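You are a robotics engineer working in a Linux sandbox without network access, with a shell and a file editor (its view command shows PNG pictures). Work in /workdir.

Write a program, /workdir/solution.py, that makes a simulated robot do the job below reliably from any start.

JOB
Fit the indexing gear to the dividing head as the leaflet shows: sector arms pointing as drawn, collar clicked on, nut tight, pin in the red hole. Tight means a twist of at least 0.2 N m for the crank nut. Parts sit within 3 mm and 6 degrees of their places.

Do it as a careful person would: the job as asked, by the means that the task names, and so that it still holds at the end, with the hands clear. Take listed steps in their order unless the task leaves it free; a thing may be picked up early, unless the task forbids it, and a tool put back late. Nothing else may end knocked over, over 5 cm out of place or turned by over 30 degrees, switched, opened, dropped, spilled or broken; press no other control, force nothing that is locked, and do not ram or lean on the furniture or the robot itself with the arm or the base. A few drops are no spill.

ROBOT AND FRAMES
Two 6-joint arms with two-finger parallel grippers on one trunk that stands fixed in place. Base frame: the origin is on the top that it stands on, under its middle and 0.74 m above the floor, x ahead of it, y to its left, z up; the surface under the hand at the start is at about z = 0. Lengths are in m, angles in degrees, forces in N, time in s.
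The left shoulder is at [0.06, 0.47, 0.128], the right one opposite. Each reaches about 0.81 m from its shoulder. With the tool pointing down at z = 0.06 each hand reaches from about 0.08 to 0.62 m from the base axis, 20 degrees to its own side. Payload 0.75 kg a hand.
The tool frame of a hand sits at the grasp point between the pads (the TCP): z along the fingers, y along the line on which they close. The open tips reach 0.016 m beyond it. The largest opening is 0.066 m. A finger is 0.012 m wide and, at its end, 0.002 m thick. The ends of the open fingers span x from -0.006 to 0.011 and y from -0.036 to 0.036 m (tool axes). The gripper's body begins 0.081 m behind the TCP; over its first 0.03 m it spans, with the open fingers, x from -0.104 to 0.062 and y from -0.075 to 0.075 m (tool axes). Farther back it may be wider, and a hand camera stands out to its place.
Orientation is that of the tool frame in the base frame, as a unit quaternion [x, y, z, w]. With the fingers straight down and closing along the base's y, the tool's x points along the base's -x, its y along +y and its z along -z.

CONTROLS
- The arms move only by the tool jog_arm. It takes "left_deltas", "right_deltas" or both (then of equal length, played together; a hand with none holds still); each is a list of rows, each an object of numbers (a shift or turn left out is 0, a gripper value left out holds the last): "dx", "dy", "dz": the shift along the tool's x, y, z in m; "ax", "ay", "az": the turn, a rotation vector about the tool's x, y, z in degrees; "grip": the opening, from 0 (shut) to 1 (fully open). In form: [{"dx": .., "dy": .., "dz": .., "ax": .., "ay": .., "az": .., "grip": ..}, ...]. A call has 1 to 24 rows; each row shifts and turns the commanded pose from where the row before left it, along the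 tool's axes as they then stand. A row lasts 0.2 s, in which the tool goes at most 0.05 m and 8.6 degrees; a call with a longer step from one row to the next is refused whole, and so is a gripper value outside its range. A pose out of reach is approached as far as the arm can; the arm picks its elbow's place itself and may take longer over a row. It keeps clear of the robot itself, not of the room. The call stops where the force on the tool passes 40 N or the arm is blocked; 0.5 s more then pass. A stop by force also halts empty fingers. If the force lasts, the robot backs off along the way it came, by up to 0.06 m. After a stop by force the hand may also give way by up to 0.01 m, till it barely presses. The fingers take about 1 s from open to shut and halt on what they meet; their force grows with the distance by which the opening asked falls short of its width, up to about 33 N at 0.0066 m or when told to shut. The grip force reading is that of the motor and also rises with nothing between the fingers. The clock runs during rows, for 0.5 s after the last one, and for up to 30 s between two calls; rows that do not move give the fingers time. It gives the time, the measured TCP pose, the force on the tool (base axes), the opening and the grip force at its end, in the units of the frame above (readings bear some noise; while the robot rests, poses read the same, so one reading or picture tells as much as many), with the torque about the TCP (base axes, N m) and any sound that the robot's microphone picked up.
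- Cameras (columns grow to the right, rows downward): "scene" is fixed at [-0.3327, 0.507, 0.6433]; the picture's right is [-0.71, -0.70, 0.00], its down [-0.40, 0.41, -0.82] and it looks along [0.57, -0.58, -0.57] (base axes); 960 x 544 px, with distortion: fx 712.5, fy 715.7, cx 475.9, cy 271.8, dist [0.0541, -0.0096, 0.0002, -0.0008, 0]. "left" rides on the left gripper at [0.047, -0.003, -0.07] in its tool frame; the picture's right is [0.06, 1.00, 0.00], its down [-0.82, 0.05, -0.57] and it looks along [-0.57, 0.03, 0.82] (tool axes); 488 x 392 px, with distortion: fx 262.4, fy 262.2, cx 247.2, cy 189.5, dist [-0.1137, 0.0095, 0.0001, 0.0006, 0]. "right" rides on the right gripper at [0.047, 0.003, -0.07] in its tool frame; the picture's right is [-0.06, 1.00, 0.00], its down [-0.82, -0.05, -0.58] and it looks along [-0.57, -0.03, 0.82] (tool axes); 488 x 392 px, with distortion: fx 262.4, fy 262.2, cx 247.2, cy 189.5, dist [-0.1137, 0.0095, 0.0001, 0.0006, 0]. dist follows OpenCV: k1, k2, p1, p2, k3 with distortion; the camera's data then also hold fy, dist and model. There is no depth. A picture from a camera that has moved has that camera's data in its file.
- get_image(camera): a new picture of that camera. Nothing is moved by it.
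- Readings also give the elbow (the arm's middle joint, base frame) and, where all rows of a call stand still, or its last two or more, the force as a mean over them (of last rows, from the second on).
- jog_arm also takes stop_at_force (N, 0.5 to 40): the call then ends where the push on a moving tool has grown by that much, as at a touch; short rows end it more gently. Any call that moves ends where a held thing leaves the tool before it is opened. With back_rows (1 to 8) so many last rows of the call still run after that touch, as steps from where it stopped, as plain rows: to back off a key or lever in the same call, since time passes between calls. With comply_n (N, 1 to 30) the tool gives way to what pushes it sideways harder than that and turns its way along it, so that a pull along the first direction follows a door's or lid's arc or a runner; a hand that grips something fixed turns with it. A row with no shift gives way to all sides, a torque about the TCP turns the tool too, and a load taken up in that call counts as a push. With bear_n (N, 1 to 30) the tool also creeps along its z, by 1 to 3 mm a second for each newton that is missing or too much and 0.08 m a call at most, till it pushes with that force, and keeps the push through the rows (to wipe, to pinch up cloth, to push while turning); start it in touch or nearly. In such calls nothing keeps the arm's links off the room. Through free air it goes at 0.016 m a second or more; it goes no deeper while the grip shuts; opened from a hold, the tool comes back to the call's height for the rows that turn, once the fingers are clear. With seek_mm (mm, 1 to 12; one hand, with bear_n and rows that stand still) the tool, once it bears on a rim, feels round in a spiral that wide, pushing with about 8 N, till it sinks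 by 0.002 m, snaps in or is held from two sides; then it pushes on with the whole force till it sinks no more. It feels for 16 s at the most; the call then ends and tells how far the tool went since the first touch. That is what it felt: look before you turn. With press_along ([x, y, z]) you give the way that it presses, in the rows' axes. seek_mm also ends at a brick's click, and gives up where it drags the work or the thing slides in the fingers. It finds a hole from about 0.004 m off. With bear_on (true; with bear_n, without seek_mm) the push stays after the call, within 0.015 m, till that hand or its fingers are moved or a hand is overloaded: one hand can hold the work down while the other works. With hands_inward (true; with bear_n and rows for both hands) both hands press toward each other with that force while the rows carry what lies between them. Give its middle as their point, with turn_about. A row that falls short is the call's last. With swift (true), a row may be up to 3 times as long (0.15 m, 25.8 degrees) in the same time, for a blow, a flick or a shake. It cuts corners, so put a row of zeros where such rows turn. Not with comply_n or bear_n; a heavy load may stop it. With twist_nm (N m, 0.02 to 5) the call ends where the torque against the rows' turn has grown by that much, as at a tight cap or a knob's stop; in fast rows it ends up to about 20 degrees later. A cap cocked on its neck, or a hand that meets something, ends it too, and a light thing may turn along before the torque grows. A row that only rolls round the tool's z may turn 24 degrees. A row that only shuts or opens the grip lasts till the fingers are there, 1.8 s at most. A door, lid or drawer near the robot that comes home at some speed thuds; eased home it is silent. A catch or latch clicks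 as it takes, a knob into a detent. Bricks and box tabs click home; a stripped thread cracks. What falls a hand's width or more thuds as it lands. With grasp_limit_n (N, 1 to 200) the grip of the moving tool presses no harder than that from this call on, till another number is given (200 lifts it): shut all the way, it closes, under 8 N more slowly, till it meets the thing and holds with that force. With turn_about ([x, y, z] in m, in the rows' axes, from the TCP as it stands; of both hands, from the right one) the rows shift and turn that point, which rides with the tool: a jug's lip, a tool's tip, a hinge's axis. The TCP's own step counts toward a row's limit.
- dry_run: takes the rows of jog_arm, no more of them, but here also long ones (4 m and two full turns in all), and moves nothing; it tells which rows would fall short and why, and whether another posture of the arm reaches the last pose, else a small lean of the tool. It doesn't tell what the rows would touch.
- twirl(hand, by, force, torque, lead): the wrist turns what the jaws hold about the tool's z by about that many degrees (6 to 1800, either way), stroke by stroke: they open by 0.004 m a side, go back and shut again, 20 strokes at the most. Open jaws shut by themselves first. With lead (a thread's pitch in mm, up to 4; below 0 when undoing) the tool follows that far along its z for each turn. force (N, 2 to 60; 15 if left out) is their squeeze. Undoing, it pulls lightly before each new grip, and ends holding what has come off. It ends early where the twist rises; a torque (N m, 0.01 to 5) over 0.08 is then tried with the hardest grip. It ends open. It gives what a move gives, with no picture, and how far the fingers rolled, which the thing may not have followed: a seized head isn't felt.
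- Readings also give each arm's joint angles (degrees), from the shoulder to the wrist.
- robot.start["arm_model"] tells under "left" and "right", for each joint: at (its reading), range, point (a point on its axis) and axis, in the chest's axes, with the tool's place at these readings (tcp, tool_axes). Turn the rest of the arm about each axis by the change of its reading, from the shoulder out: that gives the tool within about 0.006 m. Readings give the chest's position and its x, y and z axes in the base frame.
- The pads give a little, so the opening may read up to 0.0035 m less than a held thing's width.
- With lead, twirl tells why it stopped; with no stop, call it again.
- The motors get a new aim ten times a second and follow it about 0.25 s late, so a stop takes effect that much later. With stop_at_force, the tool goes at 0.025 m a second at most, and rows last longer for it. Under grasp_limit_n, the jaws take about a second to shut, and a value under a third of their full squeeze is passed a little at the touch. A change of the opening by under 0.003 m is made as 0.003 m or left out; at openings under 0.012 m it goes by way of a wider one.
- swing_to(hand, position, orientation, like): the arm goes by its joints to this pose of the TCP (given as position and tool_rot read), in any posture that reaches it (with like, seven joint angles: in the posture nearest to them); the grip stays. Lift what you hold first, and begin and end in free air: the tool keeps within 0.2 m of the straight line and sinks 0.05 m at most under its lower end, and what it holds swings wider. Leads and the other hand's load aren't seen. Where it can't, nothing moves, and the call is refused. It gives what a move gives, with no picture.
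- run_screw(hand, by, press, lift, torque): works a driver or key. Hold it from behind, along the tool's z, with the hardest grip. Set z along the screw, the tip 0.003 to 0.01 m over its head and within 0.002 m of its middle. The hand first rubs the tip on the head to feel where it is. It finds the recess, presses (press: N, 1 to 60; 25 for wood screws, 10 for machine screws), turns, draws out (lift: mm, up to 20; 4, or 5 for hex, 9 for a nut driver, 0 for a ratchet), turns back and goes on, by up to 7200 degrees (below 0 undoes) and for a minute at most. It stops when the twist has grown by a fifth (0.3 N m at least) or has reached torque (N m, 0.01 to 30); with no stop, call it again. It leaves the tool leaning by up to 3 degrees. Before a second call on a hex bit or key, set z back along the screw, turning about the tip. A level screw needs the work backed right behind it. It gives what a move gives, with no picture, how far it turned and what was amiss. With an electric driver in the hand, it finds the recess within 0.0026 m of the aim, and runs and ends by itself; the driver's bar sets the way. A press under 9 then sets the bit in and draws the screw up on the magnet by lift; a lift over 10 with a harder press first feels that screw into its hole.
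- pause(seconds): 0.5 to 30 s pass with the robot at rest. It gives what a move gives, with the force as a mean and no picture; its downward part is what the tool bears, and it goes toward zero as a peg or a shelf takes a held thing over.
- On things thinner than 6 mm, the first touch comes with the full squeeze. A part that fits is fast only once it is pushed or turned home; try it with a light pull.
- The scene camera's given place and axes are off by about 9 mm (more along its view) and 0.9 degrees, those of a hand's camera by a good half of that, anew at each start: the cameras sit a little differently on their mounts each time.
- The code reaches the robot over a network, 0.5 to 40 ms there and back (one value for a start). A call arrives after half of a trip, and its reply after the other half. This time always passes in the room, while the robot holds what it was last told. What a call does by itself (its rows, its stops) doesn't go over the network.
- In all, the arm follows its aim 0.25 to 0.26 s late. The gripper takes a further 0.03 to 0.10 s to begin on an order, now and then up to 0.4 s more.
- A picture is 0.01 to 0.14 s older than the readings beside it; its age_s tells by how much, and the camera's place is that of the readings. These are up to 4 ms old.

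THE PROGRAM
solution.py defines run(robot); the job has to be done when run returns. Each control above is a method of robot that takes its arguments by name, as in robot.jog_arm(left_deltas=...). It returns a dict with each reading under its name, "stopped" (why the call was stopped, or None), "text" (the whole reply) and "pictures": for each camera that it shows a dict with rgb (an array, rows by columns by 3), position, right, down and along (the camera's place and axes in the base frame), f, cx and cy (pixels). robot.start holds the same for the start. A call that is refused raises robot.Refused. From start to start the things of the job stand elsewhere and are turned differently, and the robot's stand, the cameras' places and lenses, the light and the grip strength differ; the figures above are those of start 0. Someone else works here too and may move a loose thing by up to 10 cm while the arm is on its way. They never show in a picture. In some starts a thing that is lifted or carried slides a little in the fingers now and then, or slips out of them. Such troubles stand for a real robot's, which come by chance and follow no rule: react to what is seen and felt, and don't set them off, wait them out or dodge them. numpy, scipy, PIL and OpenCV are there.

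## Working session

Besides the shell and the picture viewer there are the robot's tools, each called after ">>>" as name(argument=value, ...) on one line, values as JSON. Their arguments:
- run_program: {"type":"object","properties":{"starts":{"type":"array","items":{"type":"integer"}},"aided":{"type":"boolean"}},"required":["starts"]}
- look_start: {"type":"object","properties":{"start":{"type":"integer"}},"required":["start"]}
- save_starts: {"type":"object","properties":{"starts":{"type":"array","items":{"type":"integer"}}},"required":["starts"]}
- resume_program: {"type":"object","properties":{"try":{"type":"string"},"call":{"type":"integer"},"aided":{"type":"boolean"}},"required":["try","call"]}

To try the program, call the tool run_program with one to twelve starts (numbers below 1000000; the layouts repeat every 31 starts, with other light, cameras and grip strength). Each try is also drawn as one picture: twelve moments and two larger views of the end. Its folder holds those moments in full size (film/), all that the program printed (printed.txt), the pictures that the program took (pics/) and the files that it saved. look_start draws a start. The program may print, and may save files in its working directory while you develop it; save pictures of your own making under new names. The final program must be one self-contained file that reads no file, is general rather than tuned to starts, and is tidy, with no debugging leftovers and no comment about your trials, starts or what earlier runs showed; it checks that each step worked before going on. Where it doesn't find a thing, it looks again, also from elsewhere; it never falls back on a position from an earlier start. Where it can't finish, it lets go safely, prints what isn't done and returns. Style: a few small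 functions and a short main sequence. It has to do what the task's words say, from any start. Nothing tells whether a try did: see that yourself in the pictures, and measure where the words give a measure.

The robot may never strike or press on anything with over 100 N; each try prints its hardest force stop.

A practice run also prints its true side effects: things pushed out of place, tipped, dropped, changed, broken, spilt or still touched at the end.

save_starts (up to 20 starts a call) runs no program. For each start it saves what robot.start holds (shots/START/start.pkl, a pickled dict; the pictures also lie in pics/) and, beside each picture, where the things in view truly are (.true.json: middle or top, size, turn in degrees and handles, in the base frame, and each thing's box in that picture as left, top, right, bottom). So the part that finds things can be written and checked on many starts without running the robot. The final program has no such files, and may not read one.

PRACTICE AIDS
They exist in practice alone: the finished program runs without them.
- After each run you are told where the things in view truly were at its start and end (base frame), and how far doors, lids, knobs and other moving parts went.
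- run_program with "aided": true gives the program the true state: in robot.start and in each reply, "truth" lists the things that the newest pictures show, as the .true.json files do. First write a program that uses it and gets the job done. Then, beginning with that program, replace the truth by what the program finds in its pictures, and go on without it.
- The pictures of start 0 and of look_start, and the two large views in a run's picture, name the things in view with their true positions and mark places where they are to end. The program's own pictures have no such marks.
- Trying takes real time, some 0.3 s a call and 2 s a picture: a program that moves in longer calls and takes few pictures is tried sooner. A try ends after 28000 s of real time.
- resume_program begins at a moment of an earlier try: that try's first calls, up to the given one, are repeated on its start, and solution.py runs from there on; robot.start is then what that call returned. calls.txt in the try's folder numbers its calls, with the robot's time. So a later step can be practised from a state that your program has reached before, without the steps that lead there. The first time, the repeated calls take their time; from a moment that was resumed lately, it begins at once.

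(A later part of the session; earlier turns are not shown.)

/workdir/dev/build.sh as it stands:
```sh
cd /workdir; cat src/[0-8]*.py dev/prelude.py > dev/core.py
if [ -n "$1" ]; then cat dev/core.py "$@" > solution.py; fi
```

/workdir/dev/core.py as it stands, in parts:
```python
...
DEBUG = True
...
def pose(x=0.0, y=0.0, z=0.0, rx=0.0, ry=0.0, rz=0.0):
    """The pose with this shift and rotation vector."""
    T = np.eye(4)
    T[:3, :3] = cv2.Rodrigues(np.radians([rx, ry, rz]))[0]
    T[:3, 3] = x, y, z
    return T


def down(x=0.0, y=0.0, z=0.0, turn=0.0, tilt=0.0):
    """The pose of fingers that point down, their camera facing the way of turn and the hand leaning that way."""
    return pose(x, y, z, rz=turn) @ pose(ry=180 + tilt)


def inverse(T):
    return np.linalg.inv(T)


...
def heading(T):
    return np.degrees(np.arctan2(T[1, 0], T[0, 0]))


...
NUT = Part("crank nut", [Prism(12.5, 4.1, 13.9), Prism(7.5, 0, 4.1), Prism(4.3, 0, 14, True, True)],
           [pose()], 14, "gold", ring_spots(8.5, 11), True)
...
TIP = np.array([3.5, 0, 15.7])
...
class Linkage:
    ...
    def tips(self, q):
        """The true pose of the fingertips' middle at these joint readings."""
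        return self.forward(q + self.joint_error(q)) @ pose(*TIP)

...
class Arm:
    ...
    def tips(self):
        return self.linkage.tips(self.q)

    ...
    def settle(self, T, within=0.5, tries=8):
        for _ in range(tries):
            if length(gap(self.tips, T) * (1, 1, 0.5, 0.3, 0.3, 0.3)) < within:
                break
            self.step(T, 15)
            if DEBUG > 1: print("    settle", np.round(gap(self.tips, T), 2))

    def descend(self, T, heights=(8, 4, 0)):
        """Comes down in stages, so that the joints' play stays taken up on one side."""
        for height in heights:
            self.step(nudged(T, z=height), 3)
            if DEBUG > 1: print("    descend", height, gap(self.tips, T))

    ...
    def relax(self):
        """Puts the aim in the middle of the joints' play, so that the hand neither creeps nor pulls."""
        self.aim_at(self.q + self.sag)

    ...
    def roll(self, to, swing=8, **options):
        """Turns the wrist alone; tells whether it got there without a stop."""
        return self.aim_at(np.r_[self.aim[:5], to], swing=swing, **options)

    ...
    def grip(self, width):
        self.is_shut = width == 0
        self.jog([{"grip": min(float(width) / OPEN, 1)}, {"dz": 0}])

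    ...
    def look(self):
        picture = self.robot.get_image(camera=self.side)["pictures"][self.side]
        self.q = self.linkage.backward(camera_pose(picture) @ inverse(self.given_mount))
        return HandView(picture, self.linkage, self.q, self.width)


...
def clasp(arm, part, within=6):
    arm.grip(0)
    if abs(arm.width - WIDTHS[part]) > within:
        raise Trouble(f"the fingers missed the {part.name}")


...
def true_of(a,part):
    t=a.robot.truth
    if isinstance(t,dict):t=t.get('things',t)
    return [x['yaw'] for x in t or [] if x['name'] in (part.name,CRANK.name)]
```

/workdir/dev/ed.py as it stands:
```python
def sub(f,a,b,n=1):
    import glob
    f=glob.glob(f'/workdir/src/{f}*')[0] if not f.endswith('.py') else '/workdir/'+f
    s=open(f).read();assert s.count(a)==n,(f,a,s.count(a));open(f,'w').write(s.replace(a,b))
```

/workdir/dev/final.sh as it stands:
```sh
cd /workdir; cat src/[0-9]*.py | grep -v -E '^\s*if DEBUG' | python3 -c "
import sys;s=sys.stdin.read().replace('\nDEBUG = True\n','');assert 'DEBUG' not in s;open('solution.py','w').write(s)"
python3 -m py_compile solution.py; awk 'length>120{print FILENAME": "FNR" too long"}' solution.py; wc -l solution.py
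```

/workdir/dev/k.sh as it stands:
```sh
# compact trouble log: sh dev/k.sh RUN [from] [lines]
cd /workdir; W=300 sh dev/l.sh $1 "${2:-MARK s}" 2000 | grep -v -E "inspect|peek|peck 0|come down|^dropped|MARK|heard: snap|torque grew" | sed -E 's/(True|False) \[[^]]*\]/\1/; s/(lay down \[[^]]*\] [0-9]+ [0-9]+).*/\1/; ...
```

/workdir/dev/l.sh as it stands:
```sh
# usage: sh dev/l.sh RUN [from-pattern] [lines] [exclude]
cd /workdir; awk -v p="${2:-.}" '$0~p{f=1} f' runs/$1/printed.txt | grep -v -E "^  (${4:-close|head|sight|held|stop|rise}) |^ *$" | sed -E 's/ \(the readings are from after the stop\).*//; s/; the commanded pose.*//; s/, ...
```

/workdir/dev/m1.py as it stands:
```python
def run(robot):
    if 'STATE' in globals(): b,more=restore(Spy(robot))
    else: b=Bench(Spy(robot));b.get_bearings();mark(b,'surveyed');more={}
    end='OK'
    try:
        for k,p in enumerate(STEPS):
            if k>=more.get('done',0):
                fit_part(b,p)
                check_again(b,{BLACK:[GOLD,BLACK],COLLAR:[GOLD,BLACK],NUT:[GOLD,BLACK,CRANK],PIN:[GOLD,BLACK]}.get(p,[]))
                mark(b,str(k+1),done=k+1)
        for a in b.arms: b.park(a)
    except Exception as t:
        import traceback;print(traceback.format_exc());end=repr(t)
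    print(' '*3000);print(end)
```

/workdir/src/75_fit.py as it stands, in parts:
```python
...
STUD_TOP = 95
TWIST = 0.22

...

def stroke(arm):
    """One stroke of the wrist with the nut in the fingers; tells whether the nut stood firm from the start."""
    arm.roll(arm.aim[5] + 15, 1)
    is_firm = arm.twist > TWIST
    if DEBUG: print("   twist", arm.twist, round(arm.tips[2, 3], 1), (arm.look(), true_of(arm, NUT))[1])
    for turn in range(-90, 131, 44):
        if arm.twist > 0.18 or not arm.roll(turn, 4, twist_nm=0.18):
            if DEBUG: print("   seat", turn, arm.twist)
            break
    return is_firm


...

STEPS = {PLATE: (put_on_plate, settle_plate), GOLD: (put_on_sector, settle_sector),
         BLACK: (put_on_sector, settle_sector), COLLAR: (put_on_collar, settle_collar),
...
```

>>> run_program(starts=[86,87,88,89,90,91,83,74], aided=true)

```text
start 86: the program ran to its end; ended at 1151 s after 627 calls; force stops 0; side effects: none; picture: runs/055_start86/film.png
truly, at the start (base frame, m): index plate middle [0.275, 0.133, 0.027], turned -77.0 degrees; gold sector arm middle [0.348, -0.211, 0.022], turned -85.0 degrees; black sector arm middle [0.354, -0.29, 0.022], turned -85.0 degrees; index crank middle [0.102, -0.094, 0.004], turned 172.0 degrees; index pin middle [0.22, -0.213, 0.008], turned -144.0 degrees; spring collar middle [0.352, -0.006, 0.004], turned 1.0 degrees; crank nut middle [0.145, 0.133, 0.007], turned -169.0 degrees; disc rest middle [0.275, 0.133, 0.012], turned -112.0 degrees; leaflet middle [0.511, -0.04, 0.133], turned -93.0 degrees; arm rest middle [0.351, -0.247, 0.008], turned -85.0 degrees; pin block middle [0.11, -0.3, 0.015], turned -90.0 degrees
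truly, at the end (base frame, m): index plate middle [0.19, 0.01, 0.059], turned -89.0 degrees; gold sector arm middle [0.181, 0.0, 0.067], turned -133.0 degrees; black sector arm middle [0.18, 0.019, 0.071], turned 136.0 degrees; index crank middle [0.19, -0.008, 0.082], turned -89.0 degrees; index pin middle [0.191, -0.03, 0.083], turned -106.0 degrees; spring collar middle [0.19, 0.01, 0.074], turned 31.0 degrees; crank nut middle [0.19, 0.01, 0.093], turned -175.0 degrees; arm rest middle [0.352, -0.245, 0.008], turned -85.0 degrees; pin block middle [0.11, -0.3, 0.015], turned -90.0 degrees; disc rest middle [0.275, 0.133, 0.012], turned -112.0 degrees; leaflet middle [0.511, -0.04, 0.133], turned -93.0 degrees
                                                                                                                                                                                                                                                                                                                                                                                                                                                                                                                                                                                                                                                                                                                                                                                                                                                                                                                                                                                                                                                                                                                                                                                                                                                                                                                                                                                                                                                                                                                                                                                                                                                                                                                                         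                                                                                                                                                                                                                                                                                                                                                                                                                                                                                                                                                                                                                                                                                                                                                                                                                                                       
OK

start 87: the program ran to its end; ended at 1467 s after 828 calls; force stops 1, the hardest at 40 N; side effects: none; picture: runs/055_start87/film.png
truly, at the start (base frame, m): index plate middle [0.211, 0.154, 0.027], turned -27.0 degrees; gold sector arm middle [0.315, -0.199, 0.022], turned -92.0 degrees; black sector arm middle [0.313, -0.279, 0.022], turned -92.0 degrees; index crank middle [0.128, -0.143, 0.004], turned 58.0 degrees; index pin middle [0.04, -0.233, 0.008], turned -65.0 degrees; spring collar middle [0.052, 0.176, 0.004], turned -57.0 degrees; crank nut middle [0.338, -0.057, 0.007], turned -104.0 degrees; arm rest middle [0.314, -0.235, 0.008], turned -92.0 degrees; pin block middle [0.11, -0.3, 0.015], turned -90.0 degrees; leaflet middle [0.512, -0.067, 0.133], turned -94.0 degrees; disc rest middle [0.211, 0.154, 0.012], turned -62.0 degrees
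truly, at the end (base frame, m): index plate middle [0.19, 0.01, 0.059], turned -91.0 degrees; gold sector arm middle [0.18, 0.001, 0.067], turned -136.0 degrees; black sector arm middle [0.18, 0.02, 0.071], turned 134.0 degrees; index crank middle [0.189, -0.008, 0.082], turned -92.0 degrees; index pin middle [0.189, -0.03, 0.083], turned -159.0 degrees; spring collar middle [0.19, 0.01, 0.074], turned -57.0 degrees; crank nut middle [0.19, 0.01, 0.093], turned -104.0 degrees; arm rest middle [0.315, -0.236, 0.008], turned -91.0 degrees; pin block middle [0.11, -0.3, 0.015], turned -90.0 degrees; disc rest middle [0.211, 0.154, 0.012], turned -62.0 degrees; leaflet middle [0.512, -0.067, 0.133], turned -94.0 degrees
                                                                                                                                                                                                                                                                                                                                                                                                                                                                                                                                                                                                                                                                                                                                                                                                                                                                                                                                                                                                                                                                                                                                                                                                                                                                                                                                                                                                                                                                                                                                                                                                                                                                                                                                       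                                                                                                                                                                                                                                                                                                                                                                                                                                                                                                                                                                                                                                                                                                                                                                                                                                                         
OK

start 88: the program ran to its end; ended at 1481 s after 821 calls; force stops 0; side effects: none; picture: runs/055_start88/film.png
truly, at the start (base frame, m): index plate middle [0.197, 0.252, 0.027], turned -56.0 degrees; gold sector arm middle [0.2, -0.142, 0.022], turned -66.0 degrees; black sector arm middle [0.233, -0.215, 0.022], turned -66.0 degrees; index crank middle [0.059, -0.115, 0.004], turned 57.0 degrees; index pin middle [0.348, -0.269, 0.008], turned -40.0 degrees; spring collar middle [0.29, 0.158, 0.004], turned 54.0 degrees; crank nut middle [0.175, 0.122, 0.007], turned -32.0 degrees; leaflet middle [0.443, 0.085, 0.133], turned -93.0 degrees; arm rest middle [0.215, -0.175, 0.008], turned -66.0 degrees; pin block middle [0.11, -0.3, 0.015], turned -90.0 degrees; disc rest middle [0.197, 0.252, 0.012], turned -91.0 degrees
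truly, at the end (base frame, m): index plate middle [0.19, 0.01, 0.059], turned -91.0 degrees; gold sector arm middle [0.18, 0.001, 0.067], turned -137.0 degrees; black sector arm middle [0.18, 0.02, 0.071], turned 136.0 degrees; index crank middle [0.19, -0.008, 0.082], turned -90.0 degrees; index pin middle [0.19, -0.03, 0.083], turned -106.0 degrees; spring collar middle [0.19, 0.01, 0.074], turned 11.0 degrees; crank nut middle [0.19, 0.01, 0.093], turned -55.0 degrees; disc rest middle [0.197, 0.252, 0.012], turned -91.0 degrees; pin block middle [0.11, -0.3, 0.015], turned -90.0 degrees; arm rest middle [0.217, -0.17, 0.008], turned -65.0 degrees; leaflet middle [0.443, 0.085, 0.133], turned -93.0 degrees
                                                                                                                                                                                                                                                                                                                                                                                                                                                                                                                                                                                                                                                                                                                                                                                                                                                                                                                                                                                                                                                                                                                                                                                                                                                                                                                                                                                                                                                                                                                                                                                                                                                                                                                                             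                                                                                                                                                                                                                                                                                                                                                                                                                                                                                                                                                                                                                                                                                                                                                                                                                                                   
OK

start 89: the program ran to its end; ended at 1309 s after 716 calls; force stops 0; side effects: none; picture: runs/055_start89/film.png
truly, at the start (base frame, m): index plate middle [0.154, 0.275, 0.027], turned -17.0 degrees; gold sector arm middle [0.317, -0.111, 0.022], turned -75.0 degrees; black sector arm middle [0.338, -0.188, 0.022], turned -75.0 degrees; index crank middle [0.317, 0.014, 0.004], turned 91.0 degrees; index pin middle [0.226, -0.153, 0.008], turned 154.0 degrees; spring collar middle [0.008, 0.129, 0.004], turned 120.0 degrees; crank nut middle [0.185, 0.183, 0.007], turned 162.0 degrees; leaflet middle [0.484, 0.116, 0.133], turned -88.0 degrees; arm rest middle [0.327, -0.146, 0.008], turned -75.0 degrees; disc rest middle [0.154, 0.275, 0.012], turned -52.0 degrees; pin block middle [0.11, -0.3, 0.015], turned -90.0 degrees
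truly, at the end (base frame, m): index plate middle [0.19, 0.01, 0.059], turned -91.0 degrees; gold sector arm middle [0.18, 0.001, 0.067], turned -135.0 degrees; black sector arm middle [0.18, 0.02, 0.071], turned 135.0 degrees; index crank middle [0.189, -0.008, 0.082], turned -92.0 degrees; index pin middle [0.189, -0.03, 0.083], turned 123.0 degrees; spring collar middle [0.19, 0.01, 0.074], turned 166.0 degrees; crank nut middle [0.19, 0.01, 0.093], turned 112.0 degrees; disc rest middle [0.154, 0.275, 0.012], turned -52.0 degrees; pin block middle [0.11, -0.3, 0.015], turned -90.0 degrees; arm rest middle [0.326, -0.146, 0.008], turned -76.0 degrees; leaflet middle [0.484, 0.116, 0.133], turned -88.0 degrees
                                                                                                                                                                                                                                                                                                                                                                                                                                                                                                                                                                                                                                                                                                                                                                                                                                                                                                                                                                                                                                                                                                                                                                                                                                                                                                                                                                                                                                                                                                                                                                                                                                                                                                                                          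                                                                                                                                                                                                                                                                                                                                                                                                                                                                                                                                                                                                                                                                                                                                                                                                                                                      
OK

start 90: the program ran to its end; ended at 1455 s after 786 calls; force stops 0; side effects: none; picture: runs/055_start90/film.png
truly, at the start (base frame, m): index plate middle [0.165, 0.21, 0.027], turned -41.0 degrees; gold sector arm middle [0.183, -0.121, 0.022], turned -86.0 degrees; black sector arm middle [0.188, -0.201, 0.022], turned -86.0 degrees; index crank middle [0.048, -0.165, 0.004], turned 21.0 degrees; index pin middle [0.042, -0.099, 0.008], turned 129.0 degrees; spring collar middle [0.289, 0.295, 0.004], turned 78.0 degrees; crank nut middle [0.053, 0.307, 0.007], turned -36.0 degrees; disc rest middle [0.165, 0.21, 0.012], turned -76.0 degrees; leaflet middle [0.419, 0.023, 0.133], turned -91.0 degrees; pin block middle [0.06, -0.3, 0.015], turned -90.0 degrees
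truly, at the end (base frame, m): index plate middle [0.14, 0.01, 0.059], turned -90.0 degrees; gold sector arm middle [0.13, 0.001, 0.067], turned -136.0 degrees; black sector arm middle [0.131, 0.02, 0.071], turned 135.0 degrees; index crank middle [0.14, -0.008, 0.082], turned -91.0 degrees; index pin middle [0.139, -0.03, 0.083], turned -150.0 degrees; spring collar middle [0.14, 0.01, 0.074], turned -94.0 degrees; crank nut middle [0.14, 0.01, 0.093], turned -17.0 degrees; disc rest middle [0.165, 0.21, 0.012], turned -76.0 degrees; pin block middle [0.06, -0.3, 0.015], turned -90.0 degrees; arm rest middle [0.186, -0.155, 0.008], turned -86.0 degrees; leaflet middle [0.419, 0.023, 0.133], turned -91.0 degrees
                                                                                                                                                                                                                                                                                                                                                                                                                                                                                                                                                                                                                                                                                                                                                                                                                                                                                                                                                                                                                                                                                                                                                                                                                                                                                                                                                                                                                                                                                                                                                                                                                                                                                                                                          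                                                                                                                                                                                                                                                                                                                                                                                                                                                                                                                                                                                                                                                                                                                                                                                                                                                      
OK

start 91: the program ran to its end; ended at 1244 s after 681 calls; force stops 0; side effects: none; picture: runs/055_start91/film.png
truly, at the start (base frame, m): index plate middle [0.209, 0.168, 0.027], turned -64.0 degrees; gold sector arm middle [0.279, -0.101, 0.022], turned -109.0 degrees; black sector arm middle [0.253, -0.177, 0.022], turned -109.0 degrees; index crank middle [0.313, -0.314, 0.004], turned 141.0 degrees; index pin middle [0.006, -0.195, 0.008], turned 73.0 degrees; spring collar middle [0.287, 0.151, 0.004], turned -78.0 degrees; crank nut middle [0.207, 0.312, 0.007], turned -112.0 degrees; leaflet middle [0.473, 0.089, 0.133], turned -99.0 degrees; arm rest middle [0.267, -0.136, 0.008], turned -109.0 degrees; disc rest middle [0.209, 0.168, 0.012], turned -99.0 degrees; pin block middle [0.11, -0.3, 0.015], turned -90.0 degrees
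truly, at the end (base frame, m): index plate middle [0.19, 0.01, 0.059], turned -90.0 degrees; gold sector arm middle [0.181, 0.0, 0.067], turned -135.0 degrees; black sector arm middle [0.18, 0.019, 0.071], turned 135.0 degrees; index crank middle [0.19, -0.008, 0.082], turned -90.0 degrees; index pin middle [0.19, -0.03, 0.083], turned -103.0 degrees; spring collar middle [0.19, 0.01, 0.074], turned -122.0 degrees; crank nut middle [0.19, 0.01, 0.093], turned -152.0 degrees; pin block middle [0.11, -0.3, 0.015], turned -90.0 degrees; disc rest middle [0.209, 0.168, 0.012], turned -99.0 degrees; arm rest middle [0.267, -0.137, 0.008], turned -108.0 degrees; leaflet middle [0.473, 0.089, 0.133], turned -99.0 degrees
                                                                                                                                                                                                                                                                                                                                                                                                                                                                                                                                                                                                                                                                                                                                                                                                                                                                                                                                                                                                                                                                                                                                                                                                                                                                                                                                                                                                                                                                                                                                                                                                                                                                                                                                        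                                                                                                                                                                                                                                                                                                                                                                                                                                                                                                                                                                                                                                                                                                                                                                                                                                                        
OK

start 83: the program ran to its end; ended at 1492 s after 823 calls; force stops 0; side effects: none; picture: runs/055_start83/film.png
truly, at the start (base frame, m): index plate middle [0.191, -0.183, 0.027], turned 163.0 degrees; gold sector arm middle [0.04, 0.205, 0.022], turned 86.0 degrees; black sector arm middle [0.046, 0.285, 0.022], turned 86.0 degrees; index crank middle [0.121, 0.168, 0.004], turned 133.0 degrees; index pin middle [0.315, 0.323, 0.008], turned -97.0 degrees; spring collar middle [0.288, 0.124, 0.004], turned -119.0 degrees; crank nut middle [0.309, 0.035, 0.007], turned 30.0 degrees; pin block middle [0.24, 0.35, 0.015], turned 90.0 degrees; arm rest middle [0.043, 0.241, 0.008], turned 86.0 degrees; disc rest middle [0.191, -0.183, 0.012], turned 128.0 degrees
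truly, at the end (base frame, m): index plate middle [0.16, 0.04, 0.059], turned 89.0 degrees; gold sector arm middle [0.17, 0.049, 0.067], turned 43.0 degrees; black sector arm middle [0.17, 0.03, 0.071], turned -46.0 degrees; index crank middle [0.16, 0.058, 0.082], turned 89.0 degrees; index pin middle [0.161, 0.08, 0.083], turned 77.0 degrees; spring collar middle [0.16, 0.04, 0.074], turned -148.0 degrees; crank nut middle [0.16, 0.04, 0.093], turned -28.0 degrees; pin block middle [0.24, 0.35, 0.015], turned 90.0 degrees; disc rest middle [0.191, -0.183, 0.012], turned 128.0 degrees; arm rest middle [0.039, 0.248, 0.008], turned 89.0 degrees
                                                                                                                                                                                                                                                                                                                                                                                                                                                                                                                                                                                                                                                                                                                                                                                                                                                                                                                                                                                                                                                                                                                                                                                                                                                                                                                                                                                                                                                                                                                                                                                                                                                                                                                                                                                                               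                                                                                                                                                                                                                                                                                                                                                                                                                                                                                                                                                                                                                                                                                                                                                                                 
OK

start 74: the program ran to its end; ended at 1446 s after 794 calls; force stops 0; side effects: none; picture: runs/055_start74/film.png
truly, at the start (base frame, m): index plate middle [0.29, 0.143, 0.027], turned -57.0 degrees; gold sector arm middle [0.322, -0.224, 0.022], turned -94.0 degrees; black sector arm middle [0.316, -0.304, 0.022], turned -94.0 degrees; index crank middle [0.104, -0.194, 0.004], turned 132.0 degrees; index pin middle [0.208, -0.331, 0.008], turned 16.0 degrees; spring collar middle [0.006, 0.121, 0.004], turned 134.0 degrees; crank nut middle [0.161, 0.342, 0.007], turned -172.0 degrees; leaflet middle [0.501, 0.011, 0.133], turned -87.0 degrees; arm rest middle [0.319, -0.261, 0.008], turned -94.0 degrees; disc rest middle [0.29, 0.143, 0.012], turned -92.0 degrees; pin block middle [0.11, -0.3, 0.015], turned -90.0 degrees
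truly, at the end (base frame, m): index plate middle [0.19, 0.01, 0.059], turned -90.0 degrees; gold sector arm middle [0.181, 0.001, 0.067], turned -135.0 degrees; black sector arm middle [0.181, 0.02, 0.071], turned 133.0 degrees; index crank middle [0.19, -0.008, 0.082], turned -90.0 degrees; index pin middle [0.19, -0.03, 0.083], turned 120.0 degrees; spring collar middle [0.19, 0.01, 0.074], turned 178.0 degrees; crank nut middle [0.19, 0.01, 0.093], turned -113.0 degrees; arm rest middle [0.323, -0.258, 0.008], turned -94.0 degrees; pin block middle [0.11, -0.3, 0.015], turned -90.0 degrees; disc rest middle [0.29, 0.143, 0.012], turned -92.0 degrees
                                                                                                                                                                                                                                                                                                                                                                                                                                                                                                                                                                                                                                                                                                                                                                                                                                                                                                                                                                                                                                                                                                                                                                                                                                                                                                                                                                                                                                                                                                                                                                                                                                                                                                                                                                                                      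                                                                                                                                                                                                                                                                                                                                                                                                                                                                                                                                                                                                                                                                                                                                                                                          
OK
```

```bash
cd /workdir && sh dev/final.sh; cat > dev/nuts.sh <<'E'
cd /workdir; for r in runs/$1*; do f=$r/printed.txt; a=$(awk '/MARK 5/{exit} /inspect index crank/{l=$0} END{print l}' $f | grep -o -E "cra\([^)]*\)" | sed -E 's/.*\|//' | tr '\n' ' '); c=$(grep inspect $f | tail -1 | grep -o -E "(pla|cra|nut)\([^)]*\)" | sed -E 's/(pla|cra|nut)\(.*\|/\1(/'| tr '\n' ' '); echo "${r#runs/} $a| $c pin inspections $(grep -c 'inspect index pin' $f)"; grep -E "^   twist" $f | sed -E 's/ +twist //; s/\.0//g; s/ [0-9.]+ \[/[/; s/, /,/' | tr '\n' ' '; echo; done
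E
sh dev/nuts.sh 055; for s in 87 88 90 83 74; do echo == $s; W=150 sh dev/k.sh 055_start$s "MARK s" 60 | grep -v -E "twist|seat|True"; done
```

```text
1453 solution.py
055_start74 -87,2) | pla(-90,0) cra(-90,0) nut(-113,0)  pin inspections 1
04[-87,155] 06[-87,-88] 0.1[-87,13] 09[-87,117] 07[-87,-142] 04[-87,-40] 05[-87,61] 0.1[-87,164] 01[-87,-91] 07[-88,11] 0.11[-88,-109] 0.25[-89,-110] 0.25[-89,-111] 0.25[-90,-112] 0.26[-90,-112] 0.24[-90,-113] 
055_start83 92,2) | pla(89,0) cra(89,0) nut(-28,0)  pin inspections 1
09[92,3] 0.13[92,105] 0.1[92,-153] 01[92,-50] 01[92,50] 06[92,152] 03[92,-106] 04[92,-4] 03[92,97] 0.23[91,-21] 0.2[91,-22] 0.18[91,-22] 0.2[90,-24] 0.2[90,-24] 0.22[90,-25] 0.24[89,-26] 0.28[89,-26] 0.33[89,-27] 0.34[88,-28] 
055_start86 -87,1) | pla(-89,0) cra(-89,0) nut(-175,0)  pin inspections 1
06[-87,-170] 08[-87,-69] 08[-87,33] 06[-87,134] 0.14[-87,-125] 07[-87,-24] 04[-87,76] 05[-87,177] 09[-87,-81] 0.33[-89,-175] 0.37[-89,-175] 0.33[-89,-175] 0.34[-89,-175] 0.31[-89,-175] 
055_start87 -88,1) | pla(-91,0) cra(-92,0) nut(-104,0)  pin inspections 1
02[-88,-102] 02[-88,2] 06[-88,102] 04[-88,-155] 07[-88,-53] 09[-88,48] 05[-88,150] 08[-88,-111] 06[-88,-9] 0.25[-89,-93] 0.22[-90,-94] 0.2[-90,-95] 0.3[-90,-96] 0.22[-91,-96] 0.22[-91,-97] 0.26[-91,-98] 0.19[-91,-99] 0.25[-92,-99] 0.11[-92,-100] 0.16[-92,-101] 0.21[-92,-101] 0.36[-92,-102] 0.38[-93,-102] 0.36[-93,-103] 0.42[-93,-104] 0.42[-93,-104] 
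055_start88 -88,1) | pla(-91,0) cra(-90,0) nut(-55,0)  pin inspections 2
08[-88,-60] 07[-88,42] 07[-88,144] 0.1[-88,-115] 09[-88,-15] 03[-88,87] 08[-88,-171] 04[-88,-71] 09[-88,31] 0.29[-89,-52] 0.28[-89,-53] 0.28[-89,-53] 0.29[-90,-54] 0.21[-90,-54] 0.23[-90,-55] 
055_start89 -91,1) | pla(-91,0) cra(-92,0) nut(112,0)  pin inspections 1
05[-91,134] 09[-91,-125] 07[-91,-21] 03[-91,82] 07[-91,-177] 06[-91,-74] 07[-91,31] 0.12[-91,135] 06[-91,-124] 0.27[-91,118] 0.22[-92,117] 0.26[-92,114] 0.43[-93,113] 0.44[-93,112] 0.44[-93,111] 
055_start90 -89,1) | pla(-90,0) cra(-91,0) nut(-17,0)  pin inspections 1
03[-89,-32] 02[-89,70] 01[-89,171] 02[-89,-87] 02[-89,15] -01[-87,116] 0.13[-87,-142] -01[-87,-41] 04[-89,60] 0.25[-90,-15] 0.31[-90,-16] 0.35[-90,-16] 0.31[-90,-17] 0.31[-90,-17] 
055_start91 -89,2) | pla(-90,0) cra(-90,0) nut(-152,0)  pin inspections 1
07[-89,-157] 08[-89,-54] 05[-89,48] 0.11[-89,149] 04[-89,-110] 09[-89,-8] 0.1[-89,95] 0.1[-89,-165] 08[-89,-64] 0.23[-90,-149] 0.24[-90,-150] 0.28[-90,-150] 0.26[-90,-151] 0.27[-91,-152] 
== 87
 [575 jog_arm]  40 N
the pin is not where it was
 found pin [64,65] ([-2,-278,7],-152,90) [([0.002,-0.271,0.008],-64,90)
 found pin [66,67] ([-2,-278,8],28,90) [([0.002,-0.271,0.008],-64,90)
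 peck 1 21 [-1.5 0.2 20.3]
 peck 2 21 [ 0.9 -0.1 21.6]
 peck 3 21 [ 0.5 0.5 21.6]
 peck 4 21 [-1.2 -0.5 20.2]
== 88
 slid 22 [ 0.8 0.1 -0.9 0.2 -9. 5.2] 0.45 0.82
take pin right False 0 51.3
 lay down [ 380. -360. 7.5] 90 1
 peck 1 21 [ 1.4 -0.9 15.5]
 found pin [76,77] ([178,-29,92],-16,91) [([0.193,-0.032,0.094],-106,90)
 found pin [78,79] ([178,-29,92],-15,91) [([0.193,-0.032,0.094],-106,90)
take pin right False 9 4.6
 lay down [ 320. -210. 7.5] 90 9
OK
== 90
 [258 jog_arm] stopped in row 16 (left hand): the held thing left the tool
the collar slipped out of the fingers
 found collar [33,34] ([186,104,0],-3,0) [([0.187,0.107,0.004],28,0)
 found collar [35,36] ([186,104,0],-3,0) [([0.187,0.107,0.004],28,0)
take nut left False 9 12.0
 lay down [ 80. 150. 0.] 0 9
take pin right False 13 11.8
 lay down [ -40. -150. 7.5] 90 14
 peck 1 4.5 [-0.2 0.1 3.1]
OK
== 83
the black is not where it was
 found black [20] ([37,278,16],86,0) [([0.04,0.289,0.022],88,0)
 found black [21,22] ([38,275,17],88,0) [([0.04,0.289,0.022],88,0)
the crank is not where it was
 found crank [48,49] ([202,175,0],134,0) [([0.191,0.186,0.004],134,0)
 found crank [50,51] ([202,175,0],134,0) [([0.191,0.186,0.004],134,0)
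 [375 jog_arm] stopped in row 6 (left hand): the held thing left the tool
the crank slipped out of the fingers
 found crank [55,56] ([199,174,0],130,0) [([0.19,0.186,0.004],130,0)
 found crank [57,58] ([199,174,0],130,0) [([0.19,0.186,0.004],130,0)
take pin left False 0 22.4
 lay down [320. 240. 7.5] 90 0
OK
== 74
 [157 jog_arm] heard: thud | stopped in row 9 (right hand): the held thing left the tool
the black slipped out of the fingers
 found black [16,17] ([227,-259,-0],-71,0) [([0.232,-0.269,0.006],-70,0)
 found black [18,19] ([227,-259,0],-71,0) [([0.232,-0.269,0.006],-70,0)
 [369 jog_arm] left hand out of reach,approached as far as the arm can: row 4 (row 4: the arm would meet the robot's body; short by 0.003 m and 0.0 de
the left arm was stopped on its way
take nut left False 9 13.1
 lay down [260. 240. 0.] 0 9
 [412 jog_arm] stopped in row 6 (left hand): the held thing left the tool
the nut slipped out of the fingers
 found nut [60,61] ([261,240,0],-1,0) [([0.257,0.243,0.007],-160,0)
 found nut [62,63] ([261,241,0],-1,0) [([0.257,0.243,0.007],-160,0)
take pin right False 0 14.5
 lay down [ 200. -150. 7.5] 90 0
 peck 1 21 [-0.3 -0.2 13.9]
OK
```

```bash
cd /workdir && for s in 87 83 89 74 86 91; do echo == $s; grep -E "^   twist|seat|inspect crank nut|40 N|^  stop|^take crank" runs/055_start$s/printed.txt | sed -E 's/ pla.*//; s/\(the read.*//' | awk '/twist/{n++} n>8||!/twist/' | sed -E 's/ +twist//; s/\.0([],])/\1/g' | tr '\n' ';' | cut -c1-900; echo; done
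```

```text
== 87
take crank nut right True [56.1 37.3 74.7 -2.9 70.7 -2.6] 0 39.7;  inspect crank nut [51, 52] [0.2, 0.1, 7.3, 1.5, -0.7, -0] 0.79; 0.06 88.4 [-88, -9];   seat 42 0.28; 0.25 91.4 [-89, -93];   seat -90 0.25; 0.22 90.7 [-90, -94];   seat -90 0.22; 0.2 89.2 [-90, -95];   seat -90 0.2; 0.3 88.2 [-90, -96];   seat -90 0.3; 0.22 88.1 [-91, -96];   seat -90 0.22; 0.22 88.0 [-91, -97];   seat -90 0.22; 0.26 87.6 [-91, -98];   seat -90 0.26; 0.19 88.5 [-91, -99];   seat -90 0.19; 0.25 88.9 [-92, -99];   seat -90 0.25; 0.11 89.2 [-92, -100];   [575 jog_arm] stopped in row 7 (right hand): the force on the tool passed its limit at 40 N ;  stop [ 74.  31.  69.  -4.  84. -74.] [ 75.  30.  69.  -3.  83. -46.];   seat -46 -0.05; 0.16 89.6 [-92, -101];   seat -46 0.23;  inspect crank nut [53, 54] [0.1, 0.2, -0.2, 0.2, -0, -0] 0.75; 0.21 87.5 [-92, -101];   seat -90 0.21; 0.36 88.8 [-92, -102];   seat -90

== 83
  stop [-64.   4. 120.  -1.  56. -19.] [-64.  -0. 118.  -1.  59. -19.];take crank nut left True [-60.   36.1  76.4  -1.6  66.5   2. ] 0 37.8;  inspect crank nut [71, 72] [-0.1, -0, 7.4, -0.6, 0.6, -0] 0.91; 0.03 91.8 [92, 97];   seat 42 0.19; 0.23 91.5 [91, -21];   seat -90 0.23; 0.2 91.5 [91, -22];   seat -90 0.2; 0.18 91.5 [91, -22];   seat -46 0.27; 0.2 91.7 [90, -24];   seat -90 0.2; 0.2 91.8 [90, -24];   seat -90 0.2; 0.22 92.0 [90, -25];   seat -90 0.22; 0.24 91.8 [89, -26];   seat -90 0.24; 0.28 92.6 [89, -26];   seat -90 0.28; 0.33 91.6 [89, -27];   seat -90 0.33; 0.34 91.7 [88, -28];   seat -90 0.34;  inspect crank nut [73, 74] [-0.2, 0.1, -0.1, 0, 0.5, -0] 0.94;

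== 89
take crank nut left True [-65.2   6.3 125.6  -1.5  48.9  -4.4] 0 37.2;  inspect crank nut [53, 54] [0, 0.4, 7.4, 0.2, -0.2, -0] 0.86; 0.06 88.6 [-91, -124];   seat 42 0.22; 0.27 88.5 [-91, 118];   seat -90 0.27; 0.22 88.0 [-92, 117];   seat -90 0.22; 0.26 88.9 [-92, 114];   seat -90 0.26; 0.43 89.4 [-93, 113];   seat -90 0.43; 0.44 89.8 [-93, 112];   seat -90 0.44; 0.44 88.8 [-93, 111];   seat -90 0.44;  inspect crank nut [55, 56] [-0, 0.2, 0.2, 0.3, -0.1, -0] 0.88;

== 74
  stop [ 44.  -4. 110.   2.  73.  53.] [ 76.  28.  65.   2.  86. -98.];take crank nut left True [-49.6 -19.2 154.    1.8  47.1 -49.9] 0 7.0;  stop [-50. -23. 152.   2.  53. -49.] [-50. -24. 153.   2.  53. -50.];take crank nut left False [-43.8 -13.9 150.3  -6.   52.5  51.9] 9 13.1;take crank nut left True [-48.9   5.1 127.1   1.8  49.5  -4.5] 0 30.1;  stop [-49.  -0. 124.   2.  58.  -4.] [-49.  -2. 123.   2.  58.  -5.];take crank nut left True [-48.8   5.2 127.1   1.8  49.5  -3.8] 0 30.3;  inspect crank nut [69, 70] [0, -0.1, 7.4, -0.3, -0.2, -0] 0.88; 0.01 88.9 [-87, -91]; 0.07 90.3 [-88, 11];   seat 86 0.35; 0.11 90.0 [-88, -109];   seat -46 0.32; 0.25 90.5 [-89, -110];   seat -90 0.25; 0.25 90.2 [-89, -111];   seat -90 0.25; 0.25 91.3 [-90, -112];   seat -90 0.25; 0.26 91.6 [-90, -112];   seat -90 0.26; 0.24 91.5 [-90, -113];   seat -90 0.24;  inspect crank nut [71, 72] [0.1, 0.1, 0.1

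== 86
take crank nut left True [-74.   12.7 116.5   0.9  55.5  18.5] 0 19.2;  inspect crank nut [51, 52] [0.2, -0.1, 7.6, -1.1, 0.3, 0] 0.85; 0.09 89.5 [-87, -81];  stop [-73.  27.  76.   1.  81. -26.] [-73.  26.  76.   1.  81.  -2.];   seat -2 -0.2; 0.33 85.6 [-89, -175];   seat -90 0.33; 0.37 88.2 [-89, -175];   seat -90 0.37; 0.33 87.9 [-89, -175];   seat -90 0.33; 0.34 87.8 [-89, -175];   seat -90 0.34; 0.31 89.7 [-89, -175];   seat -90 0.31;  inspect crank nut [53, 54] [0.1, -0.1, 0.3, -1.8, -0.5, 0] 0.82;

== 91
take crank nut left True [-45.   -9.  144.9  -1.2  46.   -0.7] 0 36.7;  inspect crank nut [58, 59] [0.1, -0.3, 7.5, -1.1, -0.5, -0] 0.87; 0.08 90.2 [-89, -64];   seat 42 0.33; 0.23 90.0 [-90, -149];   seat -90 0.23; 0.24 92.8 [-90, -150];   seat -90 0.24; 0.28 91.8 [-90, -150];   seat -90 0.28; 0.26 92.1 [-90, -151];   seat -90 0.26; 0.27 92.3 [-91, -152];   seat -90 0.27;  inspect crank nut [60, 61] [-0, 0.1, 0.2, -0.5, -0.1, -0] 0.93;
```

```bash
cd /workdir
cat > /tmp/e.py <<'E'
from ed import sub
import re
s=open('src/75_fit.py').read()
a=s.index('def stroke(arm):');b=s.index('STEPS = {')
s=s[:a]+'''def run_down(arm):
    """Turns the wrist on with the nut in the fingers; tells whether the nut has met its seat."""
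    for turn in np.arange(arm.aim[5] + 25, 135, 37):
        if arm.twist > 0.16 or not arm.roll(turn, 4, twist_nm=0.14):
            if DEBUG: print("   seat", turn, arm.twist)
            return True
    return False


def settle_nut(bench, arm, part, off):
    """Runs the nut down stroke by stroke; it is tight once it has stood firm against several of them."""
    def centred(z):
        return bench.head @ down(0, 0, z, heading(inverse(bench.head) @ arm.tips) + 180) @ pose(TIP[0])

    arm.descend(centred(95), (24, 16, 8))
    is_down, firm_strokes = False, 0
    for height in np.maximum(86 + off[2, 3] - np.arange(24), 89.5):
        arm.grip(42)
        arm.settle(centred(height), 3, 2)
        # With the wrist at zero the fingers close the way that the arm yields best, and so both bear alike.
        arm.roll(-8 if is_down else -130)
        arm.settle(centred(height), 0.9, 4)
        arm.relax()
        clasp(arm, part, 4)
        arm.roll(arm.aim[5] + 15, 1)
        if DEBUG: print("   twist", arm.twist, round(arm.tips[2, 3], 1), (arm.look(), true_of(arm, NUT))[1])
        firm_strokes += arm.twist > TWIST
        if firm_strokes == 5:
            return True
        is_down = run_down(arm)
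    return False


'''+s[b:]
s=s.replace('TWIST = 0.22','TWIST = 0.24')
open('src/75_fit.py','w').write(s)
E
./py /tmp/e.py; sh dev/build.sh; W=170 sh dev/l.sh 055_start88 "MARK 6" 50 "close|head|stop|rise"
```

```text
MARK 6 615
take index pin right False [ 33.8 10.3 120.3 0.4 48.8 -1.1] 0 51.3
 lay down [ 380. -360. 7.5] 90 1 [ 18.8 10.7 120. 0.9 48.5 -27.4]
take index pin right True [ 8.7 1.1 139.8 47.5 22. -78.8] 28 47.8
 held [ 0. -0. 0.1 0.3 0.1 0.8] 0.83 14.3
 held [-0.1 -0. -0.1 0.3 0. 0.6] 0.66 14.6
 sight 72
 peck 0 21 [-2.1 1.7 20.8]
 peck 1 21 [ 1.4 -0.9 15.5]
 peck 0 4.5 [-0.2 -0.2 1.2]
 peek 73 [0,0.1,1.6,-0.3,0.1,-104.7] [([0.2,-0.032,0.089],-105,41,[0.064,0.115])]
 inspect index pin [74,75] [0,0,0,-0,-0,-0] 0    cra(190,-8,82|-91,0) pin(193,-32,94|-106,90)  nut(190,10,93|-55,0)
 found index pin [76,77] ([178,-29,92],-16,91) [([0.193,-0.032,0.094],-106,90,[0.086,0.101])]
 found index pin [78,79] ([178,-29,92],-15,91) [([0.193,-0.032,0.094],-106,90,[0.086,0.101])]
take index pin right False [ 76.7 15.9 93.9 -2.6 60.8 -73. ] 9 4.6
 lay down [ 320. -210. 7.5] 90 9 [ 45.1 9.5 122.5 1.5 38.4 -91.8]
take index pin right True [ 61.3 19.4 112.7 -33.2 61.1 125.1] 31 17.2
 held [-0.1 0.7 0.2 -0.4 0.2 -0.9] 0.87 14.3
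 held [ 0. -0.2 -0. 0.2 -0.2 0.4] 0.61 14.3
 sight 86
 peck 0 21 [-1. -0.4 14.9]
 peck 0 4.5 [-0. -0.3 0.6]
 peek 87 [-0,-0.1,0.7,-0.2,0.1,-104.8] [([0.19,-0.03,0.084],-106,1,[0.057,0.111])]
 inspect index pin [88,89] [-0.7,0.2,0.7,-0,-0.1,0] 0.84    cra(190,-8,82|-90,0) pin(190,-30,83|-106,0)  nut(190,10,93|-55,0)
 inspect gold [90,91] [-0.6,-0.1,-0,0,-0,-1.2] 0.8    cra(190,-8,82|-90,0) pin(190,-30,83|-106,0)  nut(190,10,93|-55,0)
 inspect black [92,93] [-0,-0.3,0,-0,-0,2.3] 0.53    cra(190,-8,82|-90,0) pin(190,-30,83|-106,0)  nut(190,10,93|-55,0)
MARK 7 818
OK
```

```bash
cd /workdir && sh dev/build.sh dev/m1.py
```

```text
(no output)
```

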